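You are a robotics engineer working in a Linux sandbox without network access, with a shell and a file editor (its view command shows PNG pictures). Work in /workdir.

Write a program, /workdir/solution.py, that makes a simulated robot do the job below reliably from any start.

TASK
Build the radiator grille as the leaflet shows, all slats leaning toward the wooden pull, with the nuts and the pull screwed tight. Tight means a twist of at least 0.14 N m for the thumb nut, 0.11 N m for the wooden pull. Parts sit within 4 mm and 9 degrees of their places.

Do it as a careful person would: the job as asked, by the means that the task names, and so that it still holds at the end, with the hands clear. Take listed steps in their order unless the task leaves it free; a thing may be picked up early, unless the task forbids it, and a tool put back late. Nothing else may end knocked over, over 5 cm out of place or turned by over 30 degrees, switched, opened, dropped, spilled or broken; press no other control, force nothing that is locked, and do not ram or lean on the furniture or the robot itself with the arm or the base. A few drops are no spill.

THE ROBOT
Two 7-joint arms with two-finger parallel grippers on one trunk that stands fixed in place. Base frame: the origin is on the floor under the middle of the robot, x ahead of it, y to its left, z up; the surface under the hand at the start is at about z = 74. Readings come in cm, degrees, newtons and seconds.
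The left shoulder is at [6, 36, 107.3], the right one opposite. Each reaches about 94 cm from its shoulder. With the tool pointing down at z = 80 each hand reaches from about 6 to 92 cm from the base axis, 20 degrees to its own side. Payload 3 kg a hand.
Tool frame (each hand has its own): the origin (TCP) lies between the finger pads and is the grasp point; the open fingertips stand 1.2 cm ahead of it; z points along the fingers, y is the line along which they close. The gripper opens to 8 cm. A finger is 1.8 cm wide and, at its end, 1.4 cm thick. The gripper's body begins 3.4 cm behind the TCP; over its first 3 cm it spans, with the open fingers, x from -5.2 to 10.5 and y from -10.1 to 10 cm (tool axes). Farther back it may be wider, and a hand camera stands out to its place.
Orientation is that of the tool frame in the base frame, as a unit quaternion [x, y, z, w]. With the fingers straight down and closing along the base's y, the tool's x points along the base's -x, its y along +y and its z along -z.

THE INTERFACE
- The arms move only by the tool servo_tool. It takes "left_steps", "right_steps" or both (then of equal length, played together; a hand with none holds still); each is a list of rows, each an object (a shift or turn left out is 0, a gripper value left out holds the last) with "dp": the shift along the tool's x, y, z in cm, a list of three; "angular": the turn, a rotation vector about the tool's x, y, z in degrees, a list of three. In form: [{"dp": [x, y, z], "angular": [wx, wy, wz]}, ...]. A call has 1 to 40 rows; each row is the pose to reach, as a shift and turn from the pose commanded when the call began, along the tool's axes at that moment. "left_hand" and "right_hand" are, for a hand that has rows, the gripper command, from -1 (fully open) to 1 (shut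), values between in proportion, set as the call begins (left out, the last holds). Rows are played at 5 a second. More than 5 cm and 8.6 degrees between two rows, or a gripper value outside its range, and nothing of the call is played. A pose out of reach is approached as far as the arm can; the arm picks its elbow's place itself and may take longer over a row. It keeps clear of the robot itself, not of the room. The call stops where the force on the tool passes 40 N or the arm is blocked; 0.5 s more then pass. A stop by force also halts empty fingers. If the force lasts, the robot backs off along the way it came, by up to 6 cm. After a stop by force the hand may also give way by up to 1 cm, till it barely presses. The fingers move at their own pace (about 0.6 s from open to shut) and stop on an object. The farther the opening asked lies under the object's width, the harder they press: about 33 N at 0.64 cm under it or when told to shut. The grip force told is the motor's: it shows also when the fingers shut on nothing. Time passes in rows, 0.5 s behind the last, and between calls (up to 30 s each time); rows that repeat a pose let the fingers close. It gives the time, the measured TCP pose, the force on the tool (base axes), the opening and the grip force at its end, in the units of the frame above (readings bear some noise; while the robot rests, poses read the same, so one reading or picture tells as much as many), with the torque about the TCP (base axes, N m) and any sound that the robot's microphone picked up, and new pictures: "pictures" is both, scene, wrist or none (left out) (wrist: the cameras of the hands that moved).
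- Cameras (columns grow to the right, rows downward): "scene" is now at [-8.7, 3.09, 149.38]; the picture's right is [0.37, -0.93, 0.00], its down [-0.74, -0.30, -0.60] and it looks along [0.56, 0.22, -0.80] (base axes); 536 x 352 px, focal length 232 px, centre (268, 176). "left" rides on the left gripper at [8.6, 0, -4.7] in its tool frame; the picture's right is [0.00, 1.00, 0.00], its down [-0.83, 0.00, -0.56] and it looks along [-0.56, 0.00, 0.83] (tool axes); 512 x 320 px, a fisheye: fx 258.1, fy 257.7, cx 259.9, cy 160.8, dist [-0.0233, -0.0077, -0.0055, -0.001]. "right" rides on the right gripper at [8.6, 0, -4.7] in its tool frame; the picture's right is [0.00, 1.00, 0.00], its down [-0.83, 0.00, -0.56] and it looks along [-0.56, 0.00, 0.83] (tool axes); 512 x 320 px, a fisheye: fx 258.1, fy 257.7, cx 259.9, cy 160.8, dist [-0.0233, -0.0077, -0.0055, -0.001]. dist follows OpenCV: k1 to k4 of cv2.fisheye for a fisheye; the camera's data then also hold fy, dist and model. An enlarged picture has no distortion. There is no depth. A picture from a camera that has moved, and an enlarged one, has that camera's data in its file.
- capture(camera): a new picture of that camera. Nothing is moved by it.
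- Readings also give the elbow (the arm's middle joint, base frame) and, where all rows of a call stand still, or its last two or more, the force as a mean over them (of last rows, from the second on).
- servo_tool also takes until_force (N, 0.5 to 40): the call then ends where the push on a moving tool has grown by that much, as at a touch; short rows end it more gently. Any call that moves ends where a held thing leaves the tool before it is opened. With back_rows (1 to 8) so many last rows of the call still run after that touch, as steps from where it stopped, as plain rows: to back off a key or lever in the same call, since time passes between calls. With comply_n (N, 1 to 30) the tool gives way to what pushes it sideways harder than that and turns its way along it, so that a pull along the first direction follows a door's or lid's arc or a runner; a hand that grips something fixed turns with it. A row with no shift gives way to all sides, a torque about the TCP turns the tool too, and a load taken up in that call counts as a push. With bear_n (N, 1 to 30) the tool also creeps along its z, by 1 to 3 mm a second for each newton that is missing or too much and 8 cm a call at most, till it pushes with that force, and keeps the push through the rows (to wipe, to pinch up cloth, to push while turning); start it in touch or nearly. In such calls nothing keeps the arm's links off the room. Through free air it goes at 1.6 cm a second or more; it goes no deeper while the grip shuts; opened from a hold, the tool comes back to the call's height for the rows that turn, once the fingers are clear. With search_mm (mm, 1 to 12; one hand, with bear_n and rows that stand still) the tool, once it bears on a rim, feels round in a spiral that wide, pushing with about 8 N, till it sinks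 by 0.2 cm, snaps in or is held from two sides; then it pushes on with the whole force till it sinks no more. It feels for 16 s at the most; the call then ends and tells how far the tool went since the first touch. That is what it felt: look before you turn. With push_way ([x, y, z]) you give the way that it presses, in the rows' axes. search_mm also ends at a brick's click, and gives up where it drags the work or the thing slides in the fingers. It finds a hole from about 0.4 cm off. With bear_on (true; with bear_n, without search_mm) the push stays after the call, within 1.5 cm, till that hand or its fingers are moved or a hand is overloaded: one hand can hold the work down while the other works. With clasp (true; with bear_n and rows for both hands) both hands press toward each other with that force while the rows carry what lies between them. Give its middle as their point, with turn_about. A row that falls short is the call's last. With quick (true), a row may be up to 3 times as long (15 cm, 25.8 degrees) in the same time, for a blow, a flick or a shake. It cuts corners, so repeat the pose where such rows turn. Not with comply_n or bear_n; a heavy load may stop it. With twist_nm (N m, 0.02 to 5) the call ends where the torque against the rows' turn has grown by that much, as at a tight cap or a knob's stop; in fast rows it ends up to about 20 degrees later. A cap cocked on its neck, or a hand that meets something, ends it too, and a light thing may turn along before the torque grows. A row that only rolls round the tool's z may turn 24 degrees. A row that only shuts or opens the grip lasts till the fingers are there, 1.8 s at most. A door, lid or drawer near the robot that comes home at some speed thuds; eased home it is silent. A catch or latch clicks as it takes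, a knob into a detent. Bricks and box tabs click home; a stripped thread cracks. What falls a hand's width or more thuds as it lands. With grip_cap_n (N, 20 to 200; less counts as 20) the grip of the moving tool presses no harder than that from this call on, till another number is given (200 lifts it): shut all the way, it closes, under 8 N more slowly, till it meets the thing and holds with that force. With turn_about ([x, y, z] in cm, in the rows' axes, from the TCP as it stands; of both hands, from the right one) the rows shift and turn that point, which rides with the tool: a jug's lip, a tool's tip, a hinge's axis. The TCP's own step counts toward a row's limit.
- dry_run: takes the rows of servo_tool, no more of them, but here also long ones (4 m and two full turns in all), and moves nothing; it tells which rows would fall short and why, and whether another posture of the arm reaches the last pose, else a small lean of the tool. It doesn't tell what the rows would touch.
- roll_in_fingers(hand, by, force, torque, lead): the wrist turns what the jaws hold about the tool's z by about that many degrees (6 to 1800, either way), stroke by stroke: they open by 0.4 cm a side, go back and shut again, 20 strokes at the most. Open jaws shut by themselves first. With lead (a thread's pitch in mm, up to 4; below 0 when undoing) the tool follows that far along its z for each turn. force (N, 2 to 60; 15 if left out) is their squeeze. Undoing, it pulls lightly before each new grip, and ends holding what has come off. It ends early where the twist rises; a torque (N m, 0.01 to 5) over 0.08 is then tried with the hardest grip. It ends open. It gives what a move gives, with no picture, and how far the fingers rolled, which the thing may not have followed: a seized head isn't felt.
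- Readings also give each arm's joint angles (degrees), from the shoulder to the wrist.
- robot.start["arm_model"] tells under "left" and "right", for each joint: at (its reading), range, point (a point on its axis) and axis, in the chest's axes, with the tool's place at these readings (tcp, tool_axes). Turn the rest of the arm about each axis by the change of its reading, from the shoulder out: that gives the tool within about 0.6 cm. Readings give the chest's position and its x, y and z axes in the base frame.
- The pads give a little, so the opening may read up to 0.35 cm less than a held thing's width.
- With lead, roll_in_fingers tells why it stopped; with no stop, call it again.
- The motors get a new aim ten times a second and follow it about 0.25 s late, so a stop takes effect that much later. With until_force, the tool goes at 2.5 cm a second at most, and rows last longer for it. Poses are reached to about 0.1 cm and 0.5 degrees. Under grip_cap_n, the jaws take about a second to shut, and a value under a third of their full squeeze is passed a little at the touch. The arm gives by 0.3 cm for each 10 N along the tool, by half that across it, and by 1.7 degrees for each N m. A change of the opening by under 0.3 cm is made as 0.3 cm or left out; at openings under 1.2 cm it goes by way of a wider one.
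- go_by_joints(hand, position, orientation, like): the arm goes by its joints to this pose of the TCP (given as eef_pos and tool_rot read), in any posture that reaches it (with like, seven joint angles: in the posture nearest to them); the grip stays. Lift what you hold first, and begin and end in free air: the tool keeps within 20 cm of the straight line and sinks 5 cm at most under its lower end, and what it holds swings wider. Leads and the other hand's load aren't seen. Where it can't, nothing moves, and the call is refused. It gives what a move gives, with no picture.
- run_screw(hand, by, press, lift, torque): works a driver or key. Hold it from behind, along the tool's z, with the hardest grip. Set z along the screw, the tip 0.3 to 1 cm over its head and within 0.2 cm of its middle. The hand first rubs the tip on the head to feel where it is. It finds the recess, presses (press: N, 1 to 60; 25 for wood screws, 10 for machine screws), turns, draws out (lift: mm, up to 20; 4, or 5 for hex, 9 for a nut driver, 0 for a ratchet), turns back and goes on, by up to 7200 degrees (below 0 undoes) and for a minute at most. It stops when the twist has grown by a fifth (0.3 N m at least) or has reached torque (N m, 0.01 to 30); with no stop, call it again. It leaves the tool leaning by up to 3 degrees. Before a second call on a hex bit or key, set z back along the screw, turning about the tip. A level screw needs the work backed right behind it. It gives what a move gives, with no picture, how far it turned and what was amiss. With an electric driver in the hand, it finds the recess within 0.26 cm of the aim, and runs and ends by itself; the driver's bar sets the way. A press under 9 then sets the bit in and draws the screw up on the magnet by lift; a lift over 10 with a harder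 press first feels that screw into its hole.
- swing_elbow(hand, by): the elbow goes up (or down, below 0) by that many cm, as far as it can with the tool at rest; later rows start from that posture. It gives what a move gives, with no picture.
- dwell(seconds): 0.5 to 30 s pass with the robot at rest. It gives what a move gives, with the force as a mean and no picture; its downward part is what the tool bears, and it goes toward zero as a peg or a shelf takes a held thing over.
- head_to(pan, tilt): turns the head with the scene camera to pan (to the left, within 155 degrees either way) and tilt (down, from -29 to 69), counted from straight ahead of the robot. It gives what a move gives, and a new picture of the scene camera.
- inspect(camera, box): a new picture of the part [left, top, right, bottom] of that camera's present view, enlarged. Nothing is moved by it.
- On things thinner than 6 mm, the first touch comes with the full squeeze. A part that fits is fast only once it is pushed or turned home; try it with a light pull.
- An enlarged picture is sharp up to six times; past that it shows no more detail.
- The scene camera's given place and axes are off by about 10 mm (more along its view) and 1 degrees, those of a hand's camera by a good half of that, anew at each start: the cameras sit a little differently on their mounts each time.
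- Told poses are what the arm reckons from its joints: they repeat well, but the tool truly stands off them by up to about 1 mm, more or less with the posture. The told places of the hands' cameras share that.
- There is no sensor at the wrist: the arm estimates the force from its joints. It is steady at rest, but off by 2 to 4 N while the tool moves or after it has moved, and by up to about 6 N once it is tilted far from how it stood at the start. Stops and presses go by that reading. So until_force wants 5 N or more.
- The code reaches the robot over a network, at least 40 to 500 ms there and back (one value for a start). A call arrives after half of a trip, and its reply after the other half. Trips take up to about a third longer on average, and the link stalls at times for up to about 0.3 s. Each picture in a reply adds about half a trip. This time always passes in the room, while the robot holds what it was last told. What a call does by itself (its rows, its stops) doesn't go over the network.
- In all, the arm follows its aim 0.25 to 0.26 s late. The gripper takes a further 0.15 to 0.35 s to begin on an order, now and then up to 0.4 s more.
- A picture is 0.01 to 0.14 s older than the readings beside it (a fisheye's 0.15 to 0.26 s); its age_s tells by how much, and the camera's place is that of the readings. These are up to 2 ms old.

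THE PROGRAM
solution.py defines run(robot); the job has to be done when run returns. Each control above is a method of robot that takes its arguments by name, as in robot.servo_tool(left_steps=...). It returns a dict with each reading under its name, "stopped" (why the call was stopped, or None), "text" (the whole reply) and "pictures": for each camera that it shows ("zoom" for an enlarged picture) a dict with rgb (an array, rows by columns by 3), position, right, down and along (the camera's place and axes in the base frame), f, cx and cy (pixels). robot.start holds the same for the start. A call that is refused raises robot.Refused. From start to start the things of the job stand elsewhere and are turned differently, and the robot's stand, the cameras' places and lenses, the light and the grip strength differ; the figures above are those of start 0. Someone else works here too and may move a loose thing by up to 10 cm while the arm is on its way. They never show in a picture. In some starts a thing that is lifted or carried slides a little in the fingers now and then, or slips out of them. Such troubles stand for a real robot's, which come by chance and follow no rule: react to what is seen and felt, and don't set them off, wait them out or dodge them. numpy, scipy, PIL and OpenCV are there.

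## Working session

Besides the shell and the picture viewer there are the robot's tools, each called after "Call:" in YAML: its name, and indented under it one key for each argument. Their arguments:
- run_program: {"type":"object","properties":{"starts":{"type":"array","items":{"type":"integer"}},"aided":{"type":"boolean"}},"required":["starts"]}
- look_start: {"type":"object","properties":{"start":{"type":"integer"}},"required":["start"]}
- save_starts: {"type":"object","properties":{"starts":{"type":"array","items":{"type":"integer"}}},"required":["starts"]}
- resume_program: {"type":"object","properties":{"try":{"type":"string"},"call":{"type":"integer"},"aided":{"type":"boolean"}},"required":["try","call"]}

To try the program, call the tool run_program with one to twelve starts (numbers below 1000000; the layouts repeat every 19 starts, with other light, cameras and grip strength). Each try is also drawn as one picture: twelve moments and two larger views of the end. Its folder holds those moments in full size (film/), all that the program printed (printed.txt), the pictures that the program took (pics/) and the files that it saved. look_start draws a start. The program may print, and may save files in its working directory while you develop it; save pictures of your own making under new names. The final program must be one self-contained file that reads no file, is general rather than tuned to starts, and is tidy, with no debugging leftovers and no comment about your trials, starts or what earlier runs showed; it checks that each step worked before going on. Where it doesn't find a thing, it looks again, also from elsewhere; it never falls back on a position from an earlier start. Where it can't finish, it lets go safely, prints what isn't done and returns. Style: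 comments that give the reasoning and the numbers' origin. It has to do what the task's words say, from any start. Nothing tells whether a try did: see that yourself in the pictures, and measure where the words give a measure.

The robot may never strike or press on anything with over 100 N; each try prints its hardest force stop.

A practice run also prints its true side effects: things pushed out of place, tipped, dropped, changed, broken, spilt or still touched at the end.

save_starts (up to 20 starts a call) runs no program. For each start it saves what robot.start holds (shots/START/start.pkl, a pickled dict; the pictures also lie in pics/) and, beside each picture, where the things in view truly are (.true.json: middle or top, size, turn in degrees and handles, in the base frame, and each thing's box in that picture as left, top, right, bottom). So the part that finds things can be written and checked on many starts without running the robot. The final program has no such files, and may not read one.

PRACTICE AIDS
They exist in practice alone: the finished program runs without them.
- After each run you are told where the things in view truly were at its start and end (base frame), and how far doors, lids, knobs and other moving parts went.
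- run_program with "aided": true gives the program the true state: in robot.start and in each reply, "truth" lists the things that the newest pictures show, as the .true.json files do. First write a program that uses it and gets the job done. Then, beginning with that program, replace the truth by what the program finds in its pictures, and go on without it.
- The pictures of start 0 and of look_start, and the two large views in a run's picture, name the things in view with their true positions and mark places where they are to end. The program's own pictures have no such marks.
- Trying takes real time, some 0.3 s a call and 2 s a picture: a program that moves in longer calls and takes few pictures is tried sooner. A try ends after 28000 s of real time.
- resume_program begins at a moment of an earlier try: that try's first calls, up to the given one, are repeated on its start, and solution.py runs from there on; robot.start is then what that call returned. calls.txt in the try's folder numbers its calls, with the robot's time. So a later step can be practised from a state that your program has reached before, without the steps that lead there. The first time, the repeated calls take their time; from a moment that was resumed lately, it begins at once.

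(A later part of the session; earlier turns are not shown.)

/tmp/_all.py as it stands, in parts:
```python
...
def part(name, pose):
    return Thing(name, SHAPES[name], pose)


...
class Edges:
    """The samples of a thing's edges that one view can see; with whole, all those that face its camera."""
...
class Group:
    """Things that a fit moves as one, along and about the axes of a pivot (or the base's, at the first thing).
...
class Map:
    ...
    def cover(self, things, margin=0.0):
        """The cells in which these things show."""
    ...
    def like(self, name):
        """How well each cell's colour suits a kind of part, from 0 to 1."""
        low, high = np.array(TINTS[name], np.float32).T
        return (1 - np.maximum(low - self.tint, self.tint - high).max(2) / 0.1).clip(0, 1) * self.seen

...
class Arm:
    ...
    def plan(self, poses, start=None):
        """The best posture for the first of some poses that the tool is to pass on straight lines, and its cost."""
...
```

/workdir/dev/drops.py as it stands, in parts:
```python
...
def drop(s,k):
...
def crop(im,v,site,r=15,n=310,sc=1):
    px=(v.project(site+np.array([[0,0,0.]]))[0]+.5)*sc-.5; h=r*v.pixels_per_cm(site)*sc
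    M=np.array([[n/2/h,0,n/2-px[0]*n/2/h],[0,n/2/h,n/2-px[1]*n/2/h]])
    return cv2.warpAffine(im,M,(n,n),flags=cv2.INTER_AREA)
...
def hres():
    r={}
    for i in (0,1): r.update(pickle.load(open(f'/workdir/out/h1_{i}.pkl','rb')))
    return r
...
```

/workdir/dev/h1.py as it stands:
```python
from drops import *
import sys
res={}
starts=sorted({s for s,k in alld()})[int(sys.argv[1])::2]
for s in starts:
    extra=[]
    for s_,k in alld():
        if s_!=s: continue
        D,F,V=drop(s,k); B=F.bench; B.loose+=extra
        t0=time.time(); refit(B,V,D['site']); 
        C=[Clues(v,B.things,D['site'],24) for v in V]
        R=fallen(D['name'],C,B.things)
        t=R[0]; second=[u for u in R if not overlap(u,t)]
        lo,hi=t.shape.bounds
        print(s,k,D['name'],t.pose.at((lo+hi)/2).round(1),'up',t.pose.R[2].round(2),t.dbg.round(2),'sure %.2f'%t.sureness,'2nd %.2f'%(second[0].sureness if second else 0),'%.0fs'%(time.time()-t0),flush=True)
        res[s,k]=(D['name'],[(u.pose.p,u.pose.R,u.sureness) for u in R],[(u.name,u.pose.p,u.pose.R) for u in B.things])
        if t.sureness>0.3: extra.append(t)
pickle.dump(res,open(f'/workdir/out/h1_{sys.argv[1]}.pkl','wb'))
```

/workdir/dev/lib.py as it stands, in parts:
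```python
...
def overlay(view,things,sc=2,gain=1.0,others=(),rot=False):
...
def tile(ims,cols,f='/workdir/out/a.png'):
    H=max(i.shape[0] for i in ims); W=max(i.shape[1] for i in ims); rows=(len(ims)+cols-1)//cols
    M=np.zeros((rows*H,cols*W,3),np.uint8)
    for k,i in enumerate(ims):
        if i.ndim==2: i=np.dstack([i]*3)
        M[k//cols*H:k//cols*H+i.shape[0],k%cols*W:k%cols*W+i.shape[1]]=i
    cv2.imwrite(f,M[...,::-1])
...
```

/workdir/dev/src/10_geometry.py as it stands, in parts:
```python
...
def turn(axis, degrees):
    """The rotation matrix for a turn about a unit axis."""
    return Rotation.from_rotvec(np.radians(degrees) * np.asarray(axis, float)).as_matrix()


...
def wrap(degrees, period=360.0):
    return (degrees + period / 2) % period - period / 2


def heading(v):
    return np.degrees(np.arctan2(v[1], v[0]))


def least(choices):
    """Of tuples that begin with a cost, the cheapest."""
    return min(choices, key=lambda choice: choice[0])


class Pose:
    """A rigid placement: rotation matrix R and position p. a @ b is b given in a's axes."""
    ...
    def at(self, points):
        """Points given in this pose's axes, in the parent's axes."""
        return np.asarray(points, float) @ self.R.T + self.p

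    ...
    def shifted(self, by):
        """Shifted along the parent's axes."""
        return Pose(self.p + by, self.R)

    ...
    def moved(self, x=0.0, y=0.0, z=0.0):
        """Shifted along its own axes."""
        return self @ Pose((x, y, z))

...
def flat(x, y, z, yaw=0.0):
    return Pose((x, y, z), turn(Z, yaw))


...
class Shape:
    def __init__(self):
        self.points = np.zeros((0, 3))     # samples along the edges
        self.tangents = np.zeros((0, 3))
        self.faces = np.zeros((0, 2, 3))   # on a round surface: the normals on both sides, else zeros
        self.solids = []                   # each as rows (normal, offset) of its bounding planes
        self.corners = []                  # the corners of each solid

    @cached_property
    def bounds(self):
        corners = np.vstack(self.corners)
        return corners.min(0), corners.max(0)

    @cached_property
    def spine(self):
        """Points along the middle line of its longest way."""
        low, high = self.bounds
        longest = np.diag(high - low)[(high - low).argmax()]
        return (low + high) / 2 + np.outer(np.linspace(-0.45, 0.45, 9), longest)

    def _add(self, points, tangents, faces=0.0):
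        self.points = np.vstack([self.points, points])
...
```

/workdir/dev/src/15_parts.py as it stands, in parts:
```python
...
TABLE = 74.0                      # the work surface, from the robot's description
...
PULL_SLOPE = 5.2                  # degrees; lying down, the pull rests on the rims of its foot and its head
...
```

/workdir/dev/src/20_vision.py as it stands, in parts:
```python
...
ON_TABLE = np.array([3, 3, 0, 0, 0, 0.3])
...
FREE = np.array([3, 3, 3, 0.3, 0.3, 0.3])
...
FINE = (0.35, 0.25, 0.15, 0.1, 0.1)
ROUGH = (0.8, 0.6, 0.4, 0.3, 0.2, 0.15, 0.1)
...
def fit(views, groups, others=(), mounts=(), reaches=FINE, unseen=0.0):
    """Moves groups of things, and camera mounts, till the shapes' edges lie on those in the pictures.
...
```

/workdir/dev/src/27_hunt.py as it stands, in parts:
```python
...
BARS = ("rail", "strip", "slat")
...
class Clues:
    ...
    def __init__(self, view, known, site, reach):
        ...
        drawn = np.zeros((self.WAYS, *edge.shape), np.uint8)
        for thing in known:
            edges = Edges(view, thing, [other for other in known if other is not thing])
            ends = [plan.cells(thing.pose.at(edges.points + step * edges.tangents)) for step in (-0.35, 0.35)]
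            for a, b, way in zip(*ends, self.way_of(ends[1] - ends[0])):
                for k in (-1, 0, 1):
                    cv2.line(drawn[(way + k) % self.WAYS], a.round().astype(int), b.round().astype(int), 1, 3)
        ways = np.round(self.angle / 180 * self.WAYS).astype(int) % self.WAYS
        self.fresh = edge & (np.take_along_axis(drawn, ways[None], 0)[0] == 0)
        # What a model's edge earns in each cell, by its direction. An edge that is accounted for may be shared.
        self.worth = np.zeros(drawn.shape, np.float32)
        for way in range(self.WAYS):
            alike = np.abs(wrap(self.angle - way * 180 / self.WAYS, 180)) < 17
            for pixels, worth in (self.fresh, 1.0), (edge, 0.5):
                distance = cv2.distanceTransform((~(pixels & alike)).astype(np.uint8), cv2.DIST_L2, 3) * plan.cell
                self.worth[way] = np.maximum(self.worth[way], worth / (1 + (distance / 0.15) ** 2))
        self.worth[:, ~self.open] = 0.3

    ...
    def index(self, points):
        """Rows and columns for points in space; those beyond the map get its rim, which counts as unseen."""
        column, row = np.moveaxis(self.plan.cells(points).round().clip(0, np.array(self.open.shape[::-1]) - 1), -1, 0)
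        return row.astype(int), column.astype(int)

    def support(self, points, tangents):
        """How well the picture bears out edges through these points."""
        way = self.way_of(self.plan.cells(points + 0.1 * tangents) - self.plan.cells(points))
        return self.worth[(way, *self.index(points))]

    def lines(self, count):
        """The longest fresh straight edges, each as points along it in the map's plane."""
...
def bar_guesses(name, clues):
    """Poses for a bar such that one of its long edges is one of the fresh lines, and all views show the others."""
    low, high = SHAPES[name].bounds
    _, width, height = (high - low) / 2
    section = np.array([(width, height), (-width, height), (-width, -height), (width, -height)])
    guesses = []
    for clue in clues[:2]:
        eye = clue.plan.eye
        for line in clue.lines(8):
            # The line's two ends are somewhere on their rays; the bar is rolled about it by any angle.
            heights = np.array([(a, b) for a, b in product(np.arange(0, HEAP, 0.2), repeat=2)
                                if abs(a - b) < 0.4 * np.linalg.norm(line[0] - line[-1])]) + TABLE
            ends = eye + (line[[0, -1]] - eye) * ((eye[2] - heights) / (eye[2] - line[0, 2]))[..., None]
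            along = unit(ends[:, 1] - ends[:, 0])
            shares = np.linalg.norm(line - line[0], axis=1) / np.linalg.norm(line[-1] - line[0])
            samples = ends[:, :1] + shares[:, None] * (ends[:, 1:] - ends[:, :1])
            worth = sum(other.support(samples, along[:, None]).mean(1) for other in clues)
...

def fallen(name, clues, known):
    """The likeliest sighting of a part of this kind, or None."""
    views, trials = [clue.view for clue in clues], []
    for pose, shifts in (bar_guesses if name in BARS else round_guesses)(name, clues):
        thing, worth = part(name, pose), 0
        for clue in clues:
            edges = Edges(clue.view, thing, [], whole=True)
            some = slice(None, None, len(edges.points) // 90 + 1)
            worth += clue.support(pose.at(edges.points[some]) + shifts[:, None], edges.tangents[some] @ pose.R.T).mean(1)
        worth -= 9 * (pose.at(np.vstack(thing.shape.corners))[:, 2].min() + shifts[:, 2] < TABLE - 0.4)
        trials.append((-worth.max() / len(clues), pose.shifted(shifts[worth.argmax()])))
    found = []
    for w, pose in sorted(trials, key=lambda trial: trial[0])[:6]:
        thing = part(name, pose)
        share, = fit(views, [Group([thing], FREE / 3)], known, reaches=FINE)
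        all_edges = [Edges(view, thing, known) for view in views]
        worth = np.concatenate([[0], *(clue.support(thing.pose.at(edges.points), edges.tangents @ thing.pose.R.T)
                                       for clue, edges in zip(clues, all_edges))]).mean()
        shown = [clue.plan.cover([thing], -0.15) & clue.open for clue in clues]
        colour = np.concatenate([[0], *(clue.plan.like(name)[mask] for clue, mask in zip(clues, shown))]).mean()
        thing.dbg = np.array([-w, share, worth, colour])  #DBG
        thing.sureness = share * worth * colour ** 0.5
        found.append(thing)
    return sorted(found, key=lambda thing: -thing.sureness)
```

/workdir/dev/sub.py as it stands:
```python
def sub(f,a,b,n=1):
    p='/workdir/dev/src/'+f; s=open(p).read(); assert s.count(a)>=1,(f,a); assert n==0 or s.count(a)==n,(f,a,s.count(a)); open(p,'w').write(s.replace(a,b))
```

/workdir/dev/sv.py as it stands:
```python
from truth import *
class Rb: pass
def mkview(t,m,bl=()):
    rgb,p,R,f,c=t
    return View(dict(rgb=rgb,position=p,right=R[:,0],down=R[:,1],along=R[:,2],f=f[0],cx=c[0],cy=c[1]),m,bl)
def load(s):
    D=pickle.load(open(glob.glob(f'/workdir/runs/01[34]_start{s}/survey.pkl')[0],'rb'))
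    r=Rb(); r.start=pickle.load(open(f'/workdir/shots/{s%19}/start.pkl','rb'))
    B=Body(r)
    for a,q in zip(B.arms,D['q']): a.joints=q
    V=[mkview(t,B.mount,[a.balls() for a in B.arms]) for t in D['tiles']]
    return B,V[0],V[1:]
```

View /workdir/out/a.png

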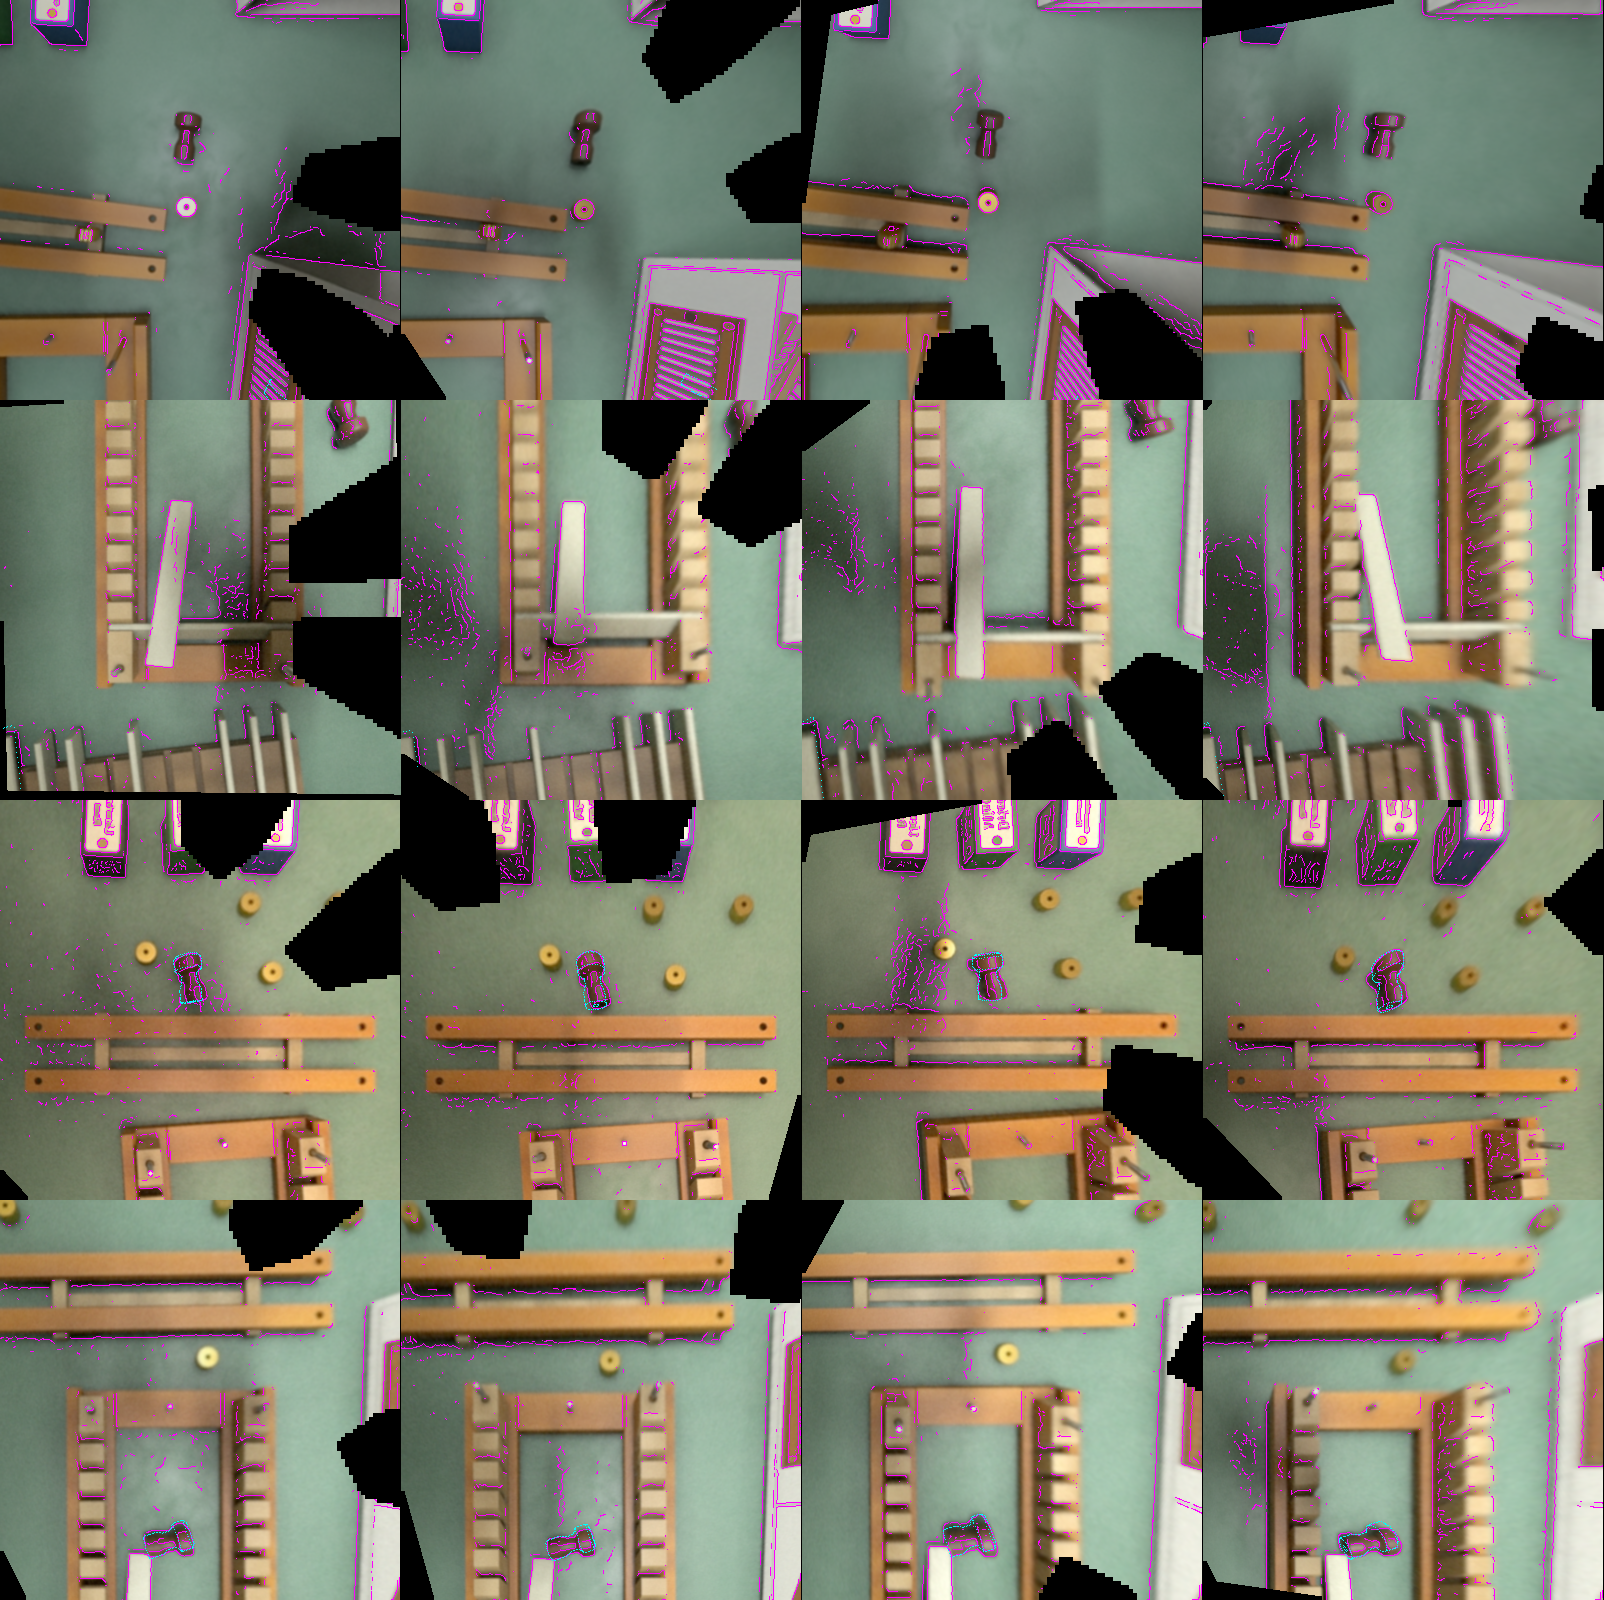

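```bash
cd /workdir/dev; python3 - <<'E'
from sub import sub
sub('27_hunt.py','''        self.fresh = edge & (np.take_along_axis(drawn, ways[None], 0)[0] == 0)
''','''        print_ = plan.cover([thing for thing in known if thing.name == "leaflet"], 0.5)
        self.fresh = edge & (np.take_along_axis(drawn, ways[None], 0)[0] == 0) & ~print_
''')
sub('27_hunt.py','clue.lines(8)','clue.lines(12)')
sub('27_hunt.py','''FREE / 3)], known, reaches=FINE)''','''FREE / 2)], known, reaches=(0.4, 0.3, 0.3, 0.2, 0.2, 0.15, 0.1))''')
E
export OMP_NUM_THREADS=1 OPENBLAS_NUM_THREADS=1; python3 h1.py 0 > /tmp/h0.txt 2>&1 & sleep 3; python3 h1.py 1 > /tmp/h1.txt 2>&1; wait; cat /tmp/h0.txt /tmp/h1.txt | sort -k3,3 -s | tr -s ' ' | awk '$3!="nut" && $3!="rail" && $3!="strip" || $(NF-3)<0.5'
```

```text
49 5 nut [57.6 17.1 74.9] up [-0.44 -0.1 0.89] [0.53 0.83 0.6 0.91] sure 0.47 2nd 0.00 8s
53 3 nut [57.4 2.8 76.6] up [-0.14 0.02 0.99] [0.49 0.81 0.69 0.71] sure 0.47 2nd 0.00 8s
42 3 nut [63. 25.1 75. ] up [-1. -0.02 0.01] [0.49 0.83 0.57 0.57] sure 0.36 2nd 0.00 8s
50 3 nut [54. -9.9 76.3] up [-1. -0.01 0.01] [0.37 0.89 0.52 0.84] sure 0.42 2nd 0.00 7s
54 3 nut [60.7 13.3 75. ] up [-1. 0.01 -0.02] [0.45 0.94 0.63 0.64] sure 0.48 2nd 0.00 6s
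41 3 pull [ 77.7 -21.1 75.3] up [-0.99 0.07 0.13] [0.42 0.87 0.63 0.86] sure 0.51 2nd 0.05 11s
44 3 pull [ 58.5 -18.2 75.1] up [-0.99 -0.01 0.11] [0.39 0.65 0.47 0.79] sure 0.27 2nd 0.00 12s
49 3 pull [ 60.3 -29.9 75.2] up [-0.99 0.04 0.11] [0.54 0.86 0.61 0.88] sure 0.49 2nd 0.00 12s
51 4 pull [49.5 -5.2 75.3] up [-0.99 -0.01 0.11] [0.48 0.83 0.55 0.9 ] sure 0.44 2nd 0.00 12s
53 4 pull [69.7 5.5 75. ] up [-0.98 -0.01 0.17] [0.24 0.64 0.4 0.8 ] sure 0.23 2nd 0.00 11s
55 4 pull [62. 21.7 75.2] up [-0.98 0.04 0.17] [0.42 0.53 0.45 0.78] sure 0.21 2nd 0.00 11s
42 4 pull [ 53.9 -23.4 75.3] up [-0.99 -0.03 0.12] [0.44 0.92 0.67 0.95] sure 0.60 2nd 0.00 11s
45 2 pull [ 39.3 -16.9 75.3] up [-0.99 0.03 0.13] [0.54 0.85 0.59 0.87] sure 0.47 2nd 0.00 12s
50 4 pull [ 63.9 -19.7 75.2] up [-0.99 -0.01 0.12] [0.38 0.82 0.58 0.85] sure 0.44 2nd 0.00 12s
52 3 pull [ 66.4 -19.7 75.3] up [-1. 0.01 0.09] [0.58 0.88 0.66 0.9 ] sure 0.55 2nd 0.10 11s
54 4 pull [ 62.2 -37. 76.3] up [-0. -0. 1.] [0.46 0.93 0.69 0.66] sure 0.52 2nd 0.12 10s
56 4 pull [ 57.1 -23.3 75.2] up [-0.99 0.01 0.11] [0.57 0.84 0.6 0.85] sure 0.47 2nd 0.22 11s
53 2 rail [39.2 24.2 75.5] up [-0. 0.03 1. ] [0.55 0.84 0.6 0.94] sure 0.49 2nd 0.00 5s
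53 6 rail [44.9 24.7 75.2] up [-0. 1. -0.07] [0.53 0.79 0.6 0.97] sure 0.46 2nd 0.00 5s
42 2 rail [52.4 16.9 75.7] up [ 0. -0.19 -0.98] [0.42 0.58 0.38 0.23] sure 0.10 2nd 0.04 5s
41 1 slat [62.6 44.9 75.8] up [-0. 1. -0.01] [0.55 0.78 0.59 1. ] sure 0.47 2nd 0.22 6s
41 4 slat [55. 28.3 75.7] up [-0. 1. 0.07] [0.62 0.83 0.73 1. ] sure 0.61 2nd 0.15 6s
41 7 slat [48.7 41.1 75.8] up [-0.01 1. -0.02] [0.47 0.84 0.61 1. ] sure 0.51 2nd 0.21 6s
44 1 slat [69.2 49.4 75.4] up [0. 0.94 0.35] [0.56 0.84 0.61 1. ] sure 0.52 2nd 0.27 6s
44 4 slat [63.5 31.4 76.6] up [-0. -0.01 1. ] [0.69 0.94 0.78 0.89] sure 0.70 2nd 0.00 6s
44 7 slat [62.3 31.4 75.6] up [0. 0.99 0.12] [0.58 0.84 0.65 0.99] sure 0.55 2nd 0.53 6s
49 1 slat [45.4 39.2 75.6] up [-0. 0.91 0.41] [0.48 0.87 0.63 1. ] sure 0.55 2nd 0.30 6s
49 4 slat [53.4 25.6 76.6] up [ 0.16 -0.02 0.99] [0.66 0.94 0.77 0.88] sure 0.68 2nd 0.29 5s
49 6 slat [52.4 36.9 75.8] up [0. 1. 0.01] [0.55 0.88 0.71 1. ] sure 0.63 2nd 0.57 6s
51 1 slat [75.4 50.5 75.6] up [-0. 0.97 0.24] [0.56 0.82 0.63 0.99] sure 0.52 2nd 0.25 6s
51 7 slat [63.7 14.5 74.2] up [ 0. 1. -0.02] [0.57 0.77 0.7 0.96] sure 0.53 2nd 0.14 5s
53 1 slat [57.4 58.3 75.7] up [0.01 0.98 0.18] [0.56 0.78 0.55 0.99] sure 0.43 2nd 0.21 7s
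53 7 slat [50.8 58.2 75.6] up [0.01 0.98 0.19] [0.59 0.88 0.63 0.99] sure 0.56 2nd 0.09 6s
55 1 slat [42.8 57.1 75.7] up [0. 1. 0.01] [0.61 0.95 0.63 1. ] sure 0.60 2nd 0.28 5s
55 3 slat [58.8 31.7 76.6] up [-0.28 0.96 -0.09] [0.44 0.55 0.47 0.98] sure 0.26 2nd 0.18 5s
42 1 slat [36.3 48.7 75.8] up [ 0.01 1. -0.01] [0.66 0.96 0.76 1. ] sure 0.72 2nd 0.09 6s
42 7 slat [62.9 30.7 75.6] up [0.16 0.98 0.12] [0.71 0.79 0.74 0.99] sure 0.58 2nd 0.05 5s
50 1 slat [39.6 49. 75.5] up [-0. 0.94 0.33] [0.59 0.88 0.64 1. ] sure 0.56 2nd 0.41 5s
50 6 slat [54.5 45.5 76.6] up [-0. -0.02 1. ] [0.61 0.95 0.7 0.94] sure 0.65 2nd 0.34 6s
52 1 slat [53.2 51.7 75.9] up [-0. 0.2 0.98] [0.55 0.97 0.74 0.98] sure 0.71 2nd 0.00 5s
52 4 slat [62.1 32.4 75.4] up [-0.14 0.98 -0.17] [0.67 0.81 0.74 0.99] sure 0.60 2nd 0.09 4s
52 7 slat [64.9 37. 75.8] up [ 0.01 0.99 -0.13] [0.67 0.74 0.7 1. ] sure 0.52 2nd 0.28 5s
54 1 slat [64.3 48.6 75.7] up [0.01 0.99 0.12] [0.62 0.85 0.68 0.98] sure 0.57 2nd 0.02 5s
54 6 slat [60.1 35.3 75.6] up [-0.13 0.99 -0.04] [0.7 0.83 0.77 1. ] sure 0.64 2nd 0.00 5s
56 1 slat [45.4 47.4 76.6] up [0. 0.02 1. ] [0.73 0.95 0.79 0.98] sure 0.74 2nd 0.00 6s
56 7 slat [67.2 44.8 76.6] up [-0. -0.04 1. ] [0.6 0.97 0.7 0.96] sure 0.67 2nd 0.00 6s
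```

```bash
cd /workdir/dev; python3 - <<'E'
from sub import sub
s=open('src/27_hunt.py').read()
s=s[:s.index('def fallen(')]+'''def squared(thing):
    """The nearest rotation at which a part lies plainly on a face; a bar may still slope along its length."""
    R = thing.pose.R
    if thing.name in BARS:
        return R @ turn(X, -wrap(np.degrees(np.arctan2(R[2, 1], R[2, 2])), 90))
    tip = np.degrees(np.arccos(R[2, 2].clip(-1, 1)))
    tip = min((0, 90 - PULL_SLOPE * (thing.name == "pull"), 180), key=lambda plain: abs(plain - tip))
    return turn(Z, heading(R[:, 2])) @ turn(Y, tip)


def polish(views, thing, known):
    """Fits a fallen part closely, and returns its share. Pictures tell its roll poorly, so a plain one comes first."""
    middle, R = thing.pose.at(thing.shape.middle), thing.pose.R
    trials = [(squared(thing), up, 0.03) for up in (0, 0.3, -0.3)]
    trials += [(R @ turn(X, roll), 0, 0) for roll in ((0, -15, 15) if thing.name in BARS else [0])]
    results = []
    for R, up, plain in trials:
        thing.pose = Pose(middle + up * Z, R).moved(*-thing.shape.middle)
        spread = np.array([1, 1, 1, 0, 0.1 * (thing.name in BARS), 0.15]) if plain else FREE / 2
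        share, = fit(views, [Group([thing], spread, flat(*middle, thing.pose.yaw))], known, reaches=(0.4, 0.3, *FINE))
        sunk = -min(TABLE - other for other in [0]) if False else 0
        results.append((-share - plain, share, thing.pose))
    _, share, thing.pose = least(results)
    return share


def fallen(name, clues, known):
    """The likeliest sightings of a part of this kind, the surest first."""
    views, trials = [clue.view for clue in clues], []
    for pose, shifts in (bar_guesses if name in BARS else round_guesses)(name, clues):
        thing, worth = part(name, pose), 0
        for clue in clues:
            edges = Edges(clue.view, thing, [], whole=True)
            some = slice(None, None, len(edges.points) // 90 + 1)
            worth += clue.support(pose.at(edges.points[some]) + shifts[:, None], edges.tangents[some] @ pose.R.T).mean(1)
        worth -= 9 * (pose.at(np.vstack(thing.shape.corners))[:, 2].min() + shifts[:, 2] < TABLE - 0.4)
        trials.append((-worth.max() / len(clues), pose.shifted(shifts[worth.argmax()])))
    found = []
    for w, pose in sorted(trials, key=lambda trial: trial[0])[:4]:
        thing = part(name, pose)
        share = polish(views, thing, known)
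        all_edges = [Edges(view, thing, known) for view in views]
        worth = np.concatenate([[0], *(clue.support(thing.pose.at(edges.points), edges.tangents @ thing.pose.R.T)
                                       for clue, edges in zip(clues, all_edges))]).mean()
        shown = [clue.plan.cover([thing], -0.15) & clue.open for clue in clues]
        colour = np.concatenate([[0], *(clue.plan.like(name)[mask] for clue, mask in zip(clues, shown))]).mean()
        thing.dbg = np.array([-w, share, worth, colour])  #DBG
        thing.sureness = share * worth * colour ** 0.5
        found.append(thing)
    return sorted(found, key=lambda thing: -thing.sureness)
'''
s=s.replace("        sunk = -min(TABLE - other for other in [0]) if False else 0\n","")
open('src/27_hunt.py','w').write(s)
sub('10_geometry.py','''    @cached_property
    def spine(self):''','''    @cached_property
    def middle(self):
        return np.mean(self.bounds, 0)

    @cached_property
    def spine(self):''')
sub('10_geometry.py','return (low + high) / 2 + np.outer','return self.middle + np.outer')
E
export OMP_NUM_THREADS=1 OPENBLAS_NUM_THREADS=1; python3 h1.py 0 > /tmp/h0.txt 2>&1 & sleep 3; python3 h1.py 1 > /tmp/h1.txt 2>&1; wait; cat /tmp/h0.txt /tmp/h1.txt | sort -k3,3 -s | tr -s ' ' | sed 's/sure //; s/2nd //; s/up //'
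```

```text
41 2 nut [ 44.9 -29.6 74.6] [-0. 0. 1.] [0.7 0.83 0.75 0.84] 0.57 0.00 7s
41 5 nut [66.2 -1.2 74.7] [ 0. -0. 1.] [0.42 0.86 0.74 0.57] 0.48 0.00 7s
44 2 nut [ 54. -21.1 74.5] [-0.12 0.04 0.99] [0.71 0.87 0.75 0.7 ] 0.54 0.00 8s
44 5 nut [57.9 -5.4 74.5] [-0. -0. 1.] [0.53 0.83 0.76 0.65] 0.51 0.00 8s
49 2 nut [ 41.2 -29.6 74.6] [0. 0. 1.] [0.59 0.84 0.76 0.91] 0.61 0.00 8s
49 5 nut [57.6 17.1 74.9] [-0.44 -0.1 0.89] [0.53 0.84 0.6 0.91] 0.48 0.00 8s
51 3 nut [74.7 -1.6 74.6] [-0.1 -0. 0.99] [0.72 0.88 0.75 0.67] 0.54 0.00 7s
51 8 nut [ 51.3 -18. 74.5] [-0.06 0.12 0.99] [0.67 0.88 0.73 0.67] 0.52 0.00 8s
53 3 nut [57.4 2.8 76.6] [-0. -0. 1.] [0.49 0.78 0.66 0.72] 0.44 0.00 9s
53 8 nut [ 57.9 -13.7 74.6] [-0.07 0.09 0.99] [0.72 0.86 0.75 0.88] 0.60 0.00 7s
55 2 nut [65.9 2.5 74.6] [-0. -0. 1.] [0.7 0.86 0.69 0.78] 0.52 0.00 8s
55 6 nut [ 78.9 -10.9 74.6] [0. 0. 1.] [0.58 0.91 0.77 0.85] 0.65 0.00 7s
42 3 nut [63. 25.1 75. ] [-1. -0. 0.] [0.49 0.83 0.58 0.57] 0.36 0.00 7s
45 1 nut [51.9 -2.4 74.6] [ 0. -0. 1.] [0.63 0.95 0.82 0.88] 0.73 0.00 7s
45 3 nut [ 28.1 -15.8 74.6] [0. 0. 1.] [0.58 0.82 0.76 0.93] 0.60 0.00 7s
50 3 nut [54. -9.9 76.2] [-1. 0. 0.] [0.49 0.88 0.53 0.84] 0.43 0.00 8s
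50 7 nut [ 63.9 -12.4 74.5] [-0.1 0.01 1. ] [0.71 0.81 0.74 0.71] 0.50 0.00 7s
52 2 nut [ 50.6 -14.4 74.5] [-0.07 0.12 0.99] [0.74 0.89 0.75 0.9 ] 0.63 0.00 7s
52 5 nut [65.3 -1.3 74.6] [-0.12 0.03 0.99] [0.72 0.89 0.72 0.85] 0.60 0.00 8s
54 3 nut [60.7 13.3 75. ] [-1. 0. -0.] [0.45 0.94 0.63 0.64] 0.47 0.00 7s
54 7 nut [ 36.1 -25.6 74.6] [-0. 0. 1.] [0.56 0.94 0.78 0.92] 0.70 0.00 7s
56 3 nut [ 73.4 -16.4 74.5] [-0.1 -0. 0.99] [0.73 0.87 0.76 0.88] 0.62 0.00 7s
56 8 nut [ 48.6 -20.5 74.5] [-0.08 0.1 0.99] [0.74 0.89 0.77 0.79] 0.61 0.00 8s
41 3 pull [ 77.7 -21.1 75.3] [-1. 0. 0.09] [0.42 0.85 0.63 0.86] 0.50 0.00 11s
44 3 pull [ 58.7 -18.3 75.2] [-1. 0. 0.09] [0.36 0.85 0.57 0.87] 0.45 0.00 13s
49 3 pull [ 60.3 -29.9 75.2] [-1. -0. 0.09] [0.54 0.86 0.61 0.87] 0.49 0.00 11s
51 4 pull [49.4 -5.2 75.3] [-1. 0. 0.09] [0.48 0.84 0.54 0.9 ] 0.43 0.00 12s
53 4 pull [69.1 5.7 75.3] [-1. -0. 0.09] [0.27 0.62 0.4 0.77] 0.22 0.00 12s
55 4 pull [62. 21.8 75.2] [-1. 0. 0.09] [0.42 0.74 0.55 0.84] 0.37 0.00 13s
42 4 pull [ 53.9 -23.4 75.3] [-1. -0. 0.09] [0.35 0.89 0.66 0.95] 0.57 0.00 11s
45 2 pull [ 39.3 -16.9 75.2] [-1. 0. 0.09] [0.54 0.83 0.6 0.87] 0.46 0.00 13s
50 4 pull [ 63.9 -19.7 75.2] [-1. -0. 0.09] [0.38 0.85 0.59 0.85] 0.46 0.00 13s
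52 3 pull [ 66.4 -19.7 75.2] [-1. -0. 0.09] [0.58 0.88 0.66 0.9 ] 0.55 0.10 12s
54 4 pull [ 62.2 -37. 76.3] [-0. -0. 1.] [0.46 0.93 0.69 0.66] 0.52 0.00 12s
56 4 pull [ 57.1 -23.3 75.2] [-1. 0. 0.09] [0.57 0.83 0.59 0.85] 0.45 0.22 12s
51 2 rail [55.3 21.3 78. ] [-0.13 -0.27 0.95] [0.62 0.92 0.68 0.98] 0.62 0.00 7s
51 6 rail [49.2 15. 75.5] [-0. -0. 1.] [0.67 0.94 0.71 0.94] 0.64 0.00 6s
53 2 rail [39.2 24.2 75.5] [-0. -0. 1.] [0.55 0.83 0.59 0.95] 0.48 0.00 7s
53 6 rail [44.9 24.7 75.2] [-0. 1. -0.] [0.48 0.8 0.59 0.97] 0.46 0.00 6s
42 2 rail [52.8 16.9 75.1] [ 0.01 -0.39 -0.92] [0.42 0.64 0.34 0.24] 0.11 0.10 6s
42 6 rail [44.2 14.3 75.5] [-0. 0. 1.] [0.68 0.91 0.68 0.89] 0.59 0.00 6s
50 2 rail [35.7 18.4 75.5] [-0. 0. 1.] [0.6 0.88 0.63 0.92] 0.53 0.00 6s
50 5 rail [25. 14.4 75.1] [-0. 1. 0.] [0.64 0.88 0.69 0.94] 0.58 0.00 5s
54 2 rail [39.6 13.3 75.5] [-0. 0. 1.] [0.7 0.93 0.71 0.93] 0.64 0.00 7s
54 5 rail [34.6 24.4 75.5] [-0. 0. 1.] [0.66 0.94 0.72 0.92] 0.64 0.00 8s
56 2 rail [50.4 15.7 78.3] [-0.07 -0.16 0.98] [0.68 0.93 0.71 0.88] 0.62 0.00 6s
56 6 rail [39.7 18. 75.1] [-0. 1. 0.] [0.75 0.9 0.73 0.93] 0.64 0.00 7s
41 1 slat [62.6 44.9 75.8] [-0. 1. 0.] [0.56 0.79 0.59 1. ] 0.47 0.22 6s
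41 4 slat [55. 28.3 75.8] [-0. 1. 0.] [0.62 0.82 0.72 1. ] 0.59 0.00 6s
41 7 slat [48.7 41.1 75.8] [-0.01 1. 0. ] [0.47 0.86 0.61 1. ] 0.52 0.21 7s
44 1 slat [69.2 49.5 75.6] [0. 0.99 0.14] [0.54 0.87 0.67 1. ] 0.58 0.00 6s
44 4 slat [63.5 31.4 76.6] [-0. -0. 1.] [0.75 0.94 0.78 0.89] 0.69 0.00 7s
44 7 slat [62.3 31.4 75.7] [ 0. 0.99 -0.1 ] [0.56 0.85 0.71 1. ] 0.61 0.52 7s
49 1 slat [45.4 39.2 75.6] [-0. 0.91 0.41] [0.48 0.87 0.63 1. ] 0.55 0.30 7s
49 4 slat [53.4 25.6 76.6] [ 0.16 -0. 0.99] [0.66 0.94 0.76 0.88] 0.67 0.00 6s
49 6 slat [52.4 36.9 75.8] [ 0. 1. -0.] [0.59 0.88 0.71 1. ] 0.63 0.57 6s
51 1 slat [75.4 50.5 75.6] [-0. 0.97 0.26] [0.58 0.81 0.63 0.99] 0.51 0.19 7s
51 7 slat [63.7 14.5 74.3] [ 0. 1. -0.] [0.52 0.84 0.71 0.96] 0.59 0.11 6s
53 1 slat [57.4 58.3 75.8] [0. 1. 0.] [0.45 0.76 0.59 1. ] 0.45 0.00 8s
53 7 slat [50.8 58.2 75.6] [0.01 0.98 0.19] [0.64 0.88 0.64 0.99] 0.56 0.00 8s
55 1 slat [42.8 57.1 75.7] [0. 1. 0.] [0.58 0.96 0.64 1. ] 0.61 0.27 7s
55 3 slat [58.8 31.7 76.5] [0.28 0.96 0.05] [0.41 0.55 0.47 0.98] 0.26 0.16 6s
42 1 slat [36.3 48.7 75.8] [-0.01 1. -0. ] [0.73 0.96 0.76 1. ] 0.72 0.00 6s
42 7 slat [62.9 30.7 75.8] [ 0.16 0.97 -0.17] [0.68 0.81 0.69 1. ] 0.56 0.00 6s
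50 1 slat [39.6 48.9 75.5] [-0. 0.94 0.34] [0.59 0.88 0.64 1. ] 0.57 0.00 6s
50 6 slat [54.5 45.5 76.6] [-0. -0. 1.] [0.61 0.95 0.69 0.94] 0.63 0.00 7s
52 1 slat [53.3 51.7 75.8] [-0. 0.18 0.98] [0.67 0.96 0.73 0.98] 0.70 0.00 6s
52 4 slat [62.1 32.4 75.4] [-0.14 0.98 -0.17] [0.67 0.82 0.74 0.99] 0.60 0.00 5s
52 7 slat [64.8 36.9 75.7] [0.01 1. 0.01] [0.67 0.77 0.71 1. ] 0.55 0.00 6s
54 1 slat [64.4 48.7 75.6] [0. 1. 0.] [0.47 0.84 0.59 0.99] 0.49 0.00 6s
54 6 slat [60.1 35.3 75.5] [-0.13 0.99 -0. ] [0.7 0.81 0.78 1. ] 0.63 0.00 7s
56 1 slat [45.4 47.4 76.6] [ 0. -0. 1.] [0.72 0.93 0.75 0.98] 0.69 0.00 7s
56 7 slat [67.2 44.8 76.6] [-0. -0.04 1. ] [0.6 0.97 0.7 0.96] 0.67 0.00 7s
41 6 strip [55. -8.9 74.4] [ 0. -0. 1.] [0.72 0.92 0.79 0.9 ] 0.69 0.00 5s
44 6 strip [49.8 10.6 77.8] [-0.25 -0. 0.97] [0.58 0.95 0.72 0.82] 0.62 0.00 6s
51 5 strip [ 59.5 -12.9 75.6] [ 0. -0. 1.] [0.58 0.82 0.71 0.9 ] 0.56 0.00 7s
53 5 strip [53.8 -1.2 75.6] [-0. 0. 1.] [0.6 0.86 0.66 0.92] 0.54 0.00 7s
55 5 strip [60.6 20.5 78.9] [ 0. -0. 1.] [0.59 0.86 0.68 0.94] 0.56 0.00 6s
42 5 strip [ 57.7 -12.5 75.6] [-0. -0. 1.] [0.64 0.89 0.69 0.91] 0.59 0.00 6s
42 8 strip [77.6 10.9 77.2] [ 0.12 0.99 -0.09] [0.55 0.91 0.68 0.95] 0.61 0.00 4s
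52 6 strip [66.3 -2.2 75.6] [ 0. -0. 1.] [0.7 0.92 0.76 0.93] 0.67 0.00 6s
54 8 strip [57.9 16.6 78.1] [-0. 1. 0.] [0.77 0.98 0.77 0.97] 0.74 0.00 6s
56 5 strip [ 57.6 -10.7 75.9] [ 0.03 -0. 1. ] [0.57 0.88 0.67 0.98] 0.58 0.00 7s
```

```bash
cd /workdir/dev; ./r <<'E'
from drops import *
H=hres(); ims=[]
for s,k in ((49,1),(50,1),(55,3)):
    D,F,V=drop(s,k); n,R,K=H[s,k]; K=[part(a,Pose(p,r)) for a,p,r in K]
    t=part(n,Pose(*R[0][:2]))
    c=t.pose.at(t.shape.middle)
    if s!=55:
        c[2]=75.7; t.pose=Pose(c,squared(t)).moved(*-t.shape.middle)
        print(fit(V,[Group([t],ON_TABLE)],K,reaches=ROUGH), t.pose.at(t.shape.middle))
    for v in V:
        ims.append(crop(overlay(v,[t],6,others=K,gain=1.3),v,t.pose.at(t.shape.spine[1]),4.5 if s!=55 else 11,440,6))
tile(ims,4)
E
```

```text
[np.float64(0.8269896193771626)] [45.347 39.147 75.7  ]
[np.float64(0.7679083094555874)] [39.583 48.978 75.7  ]
```

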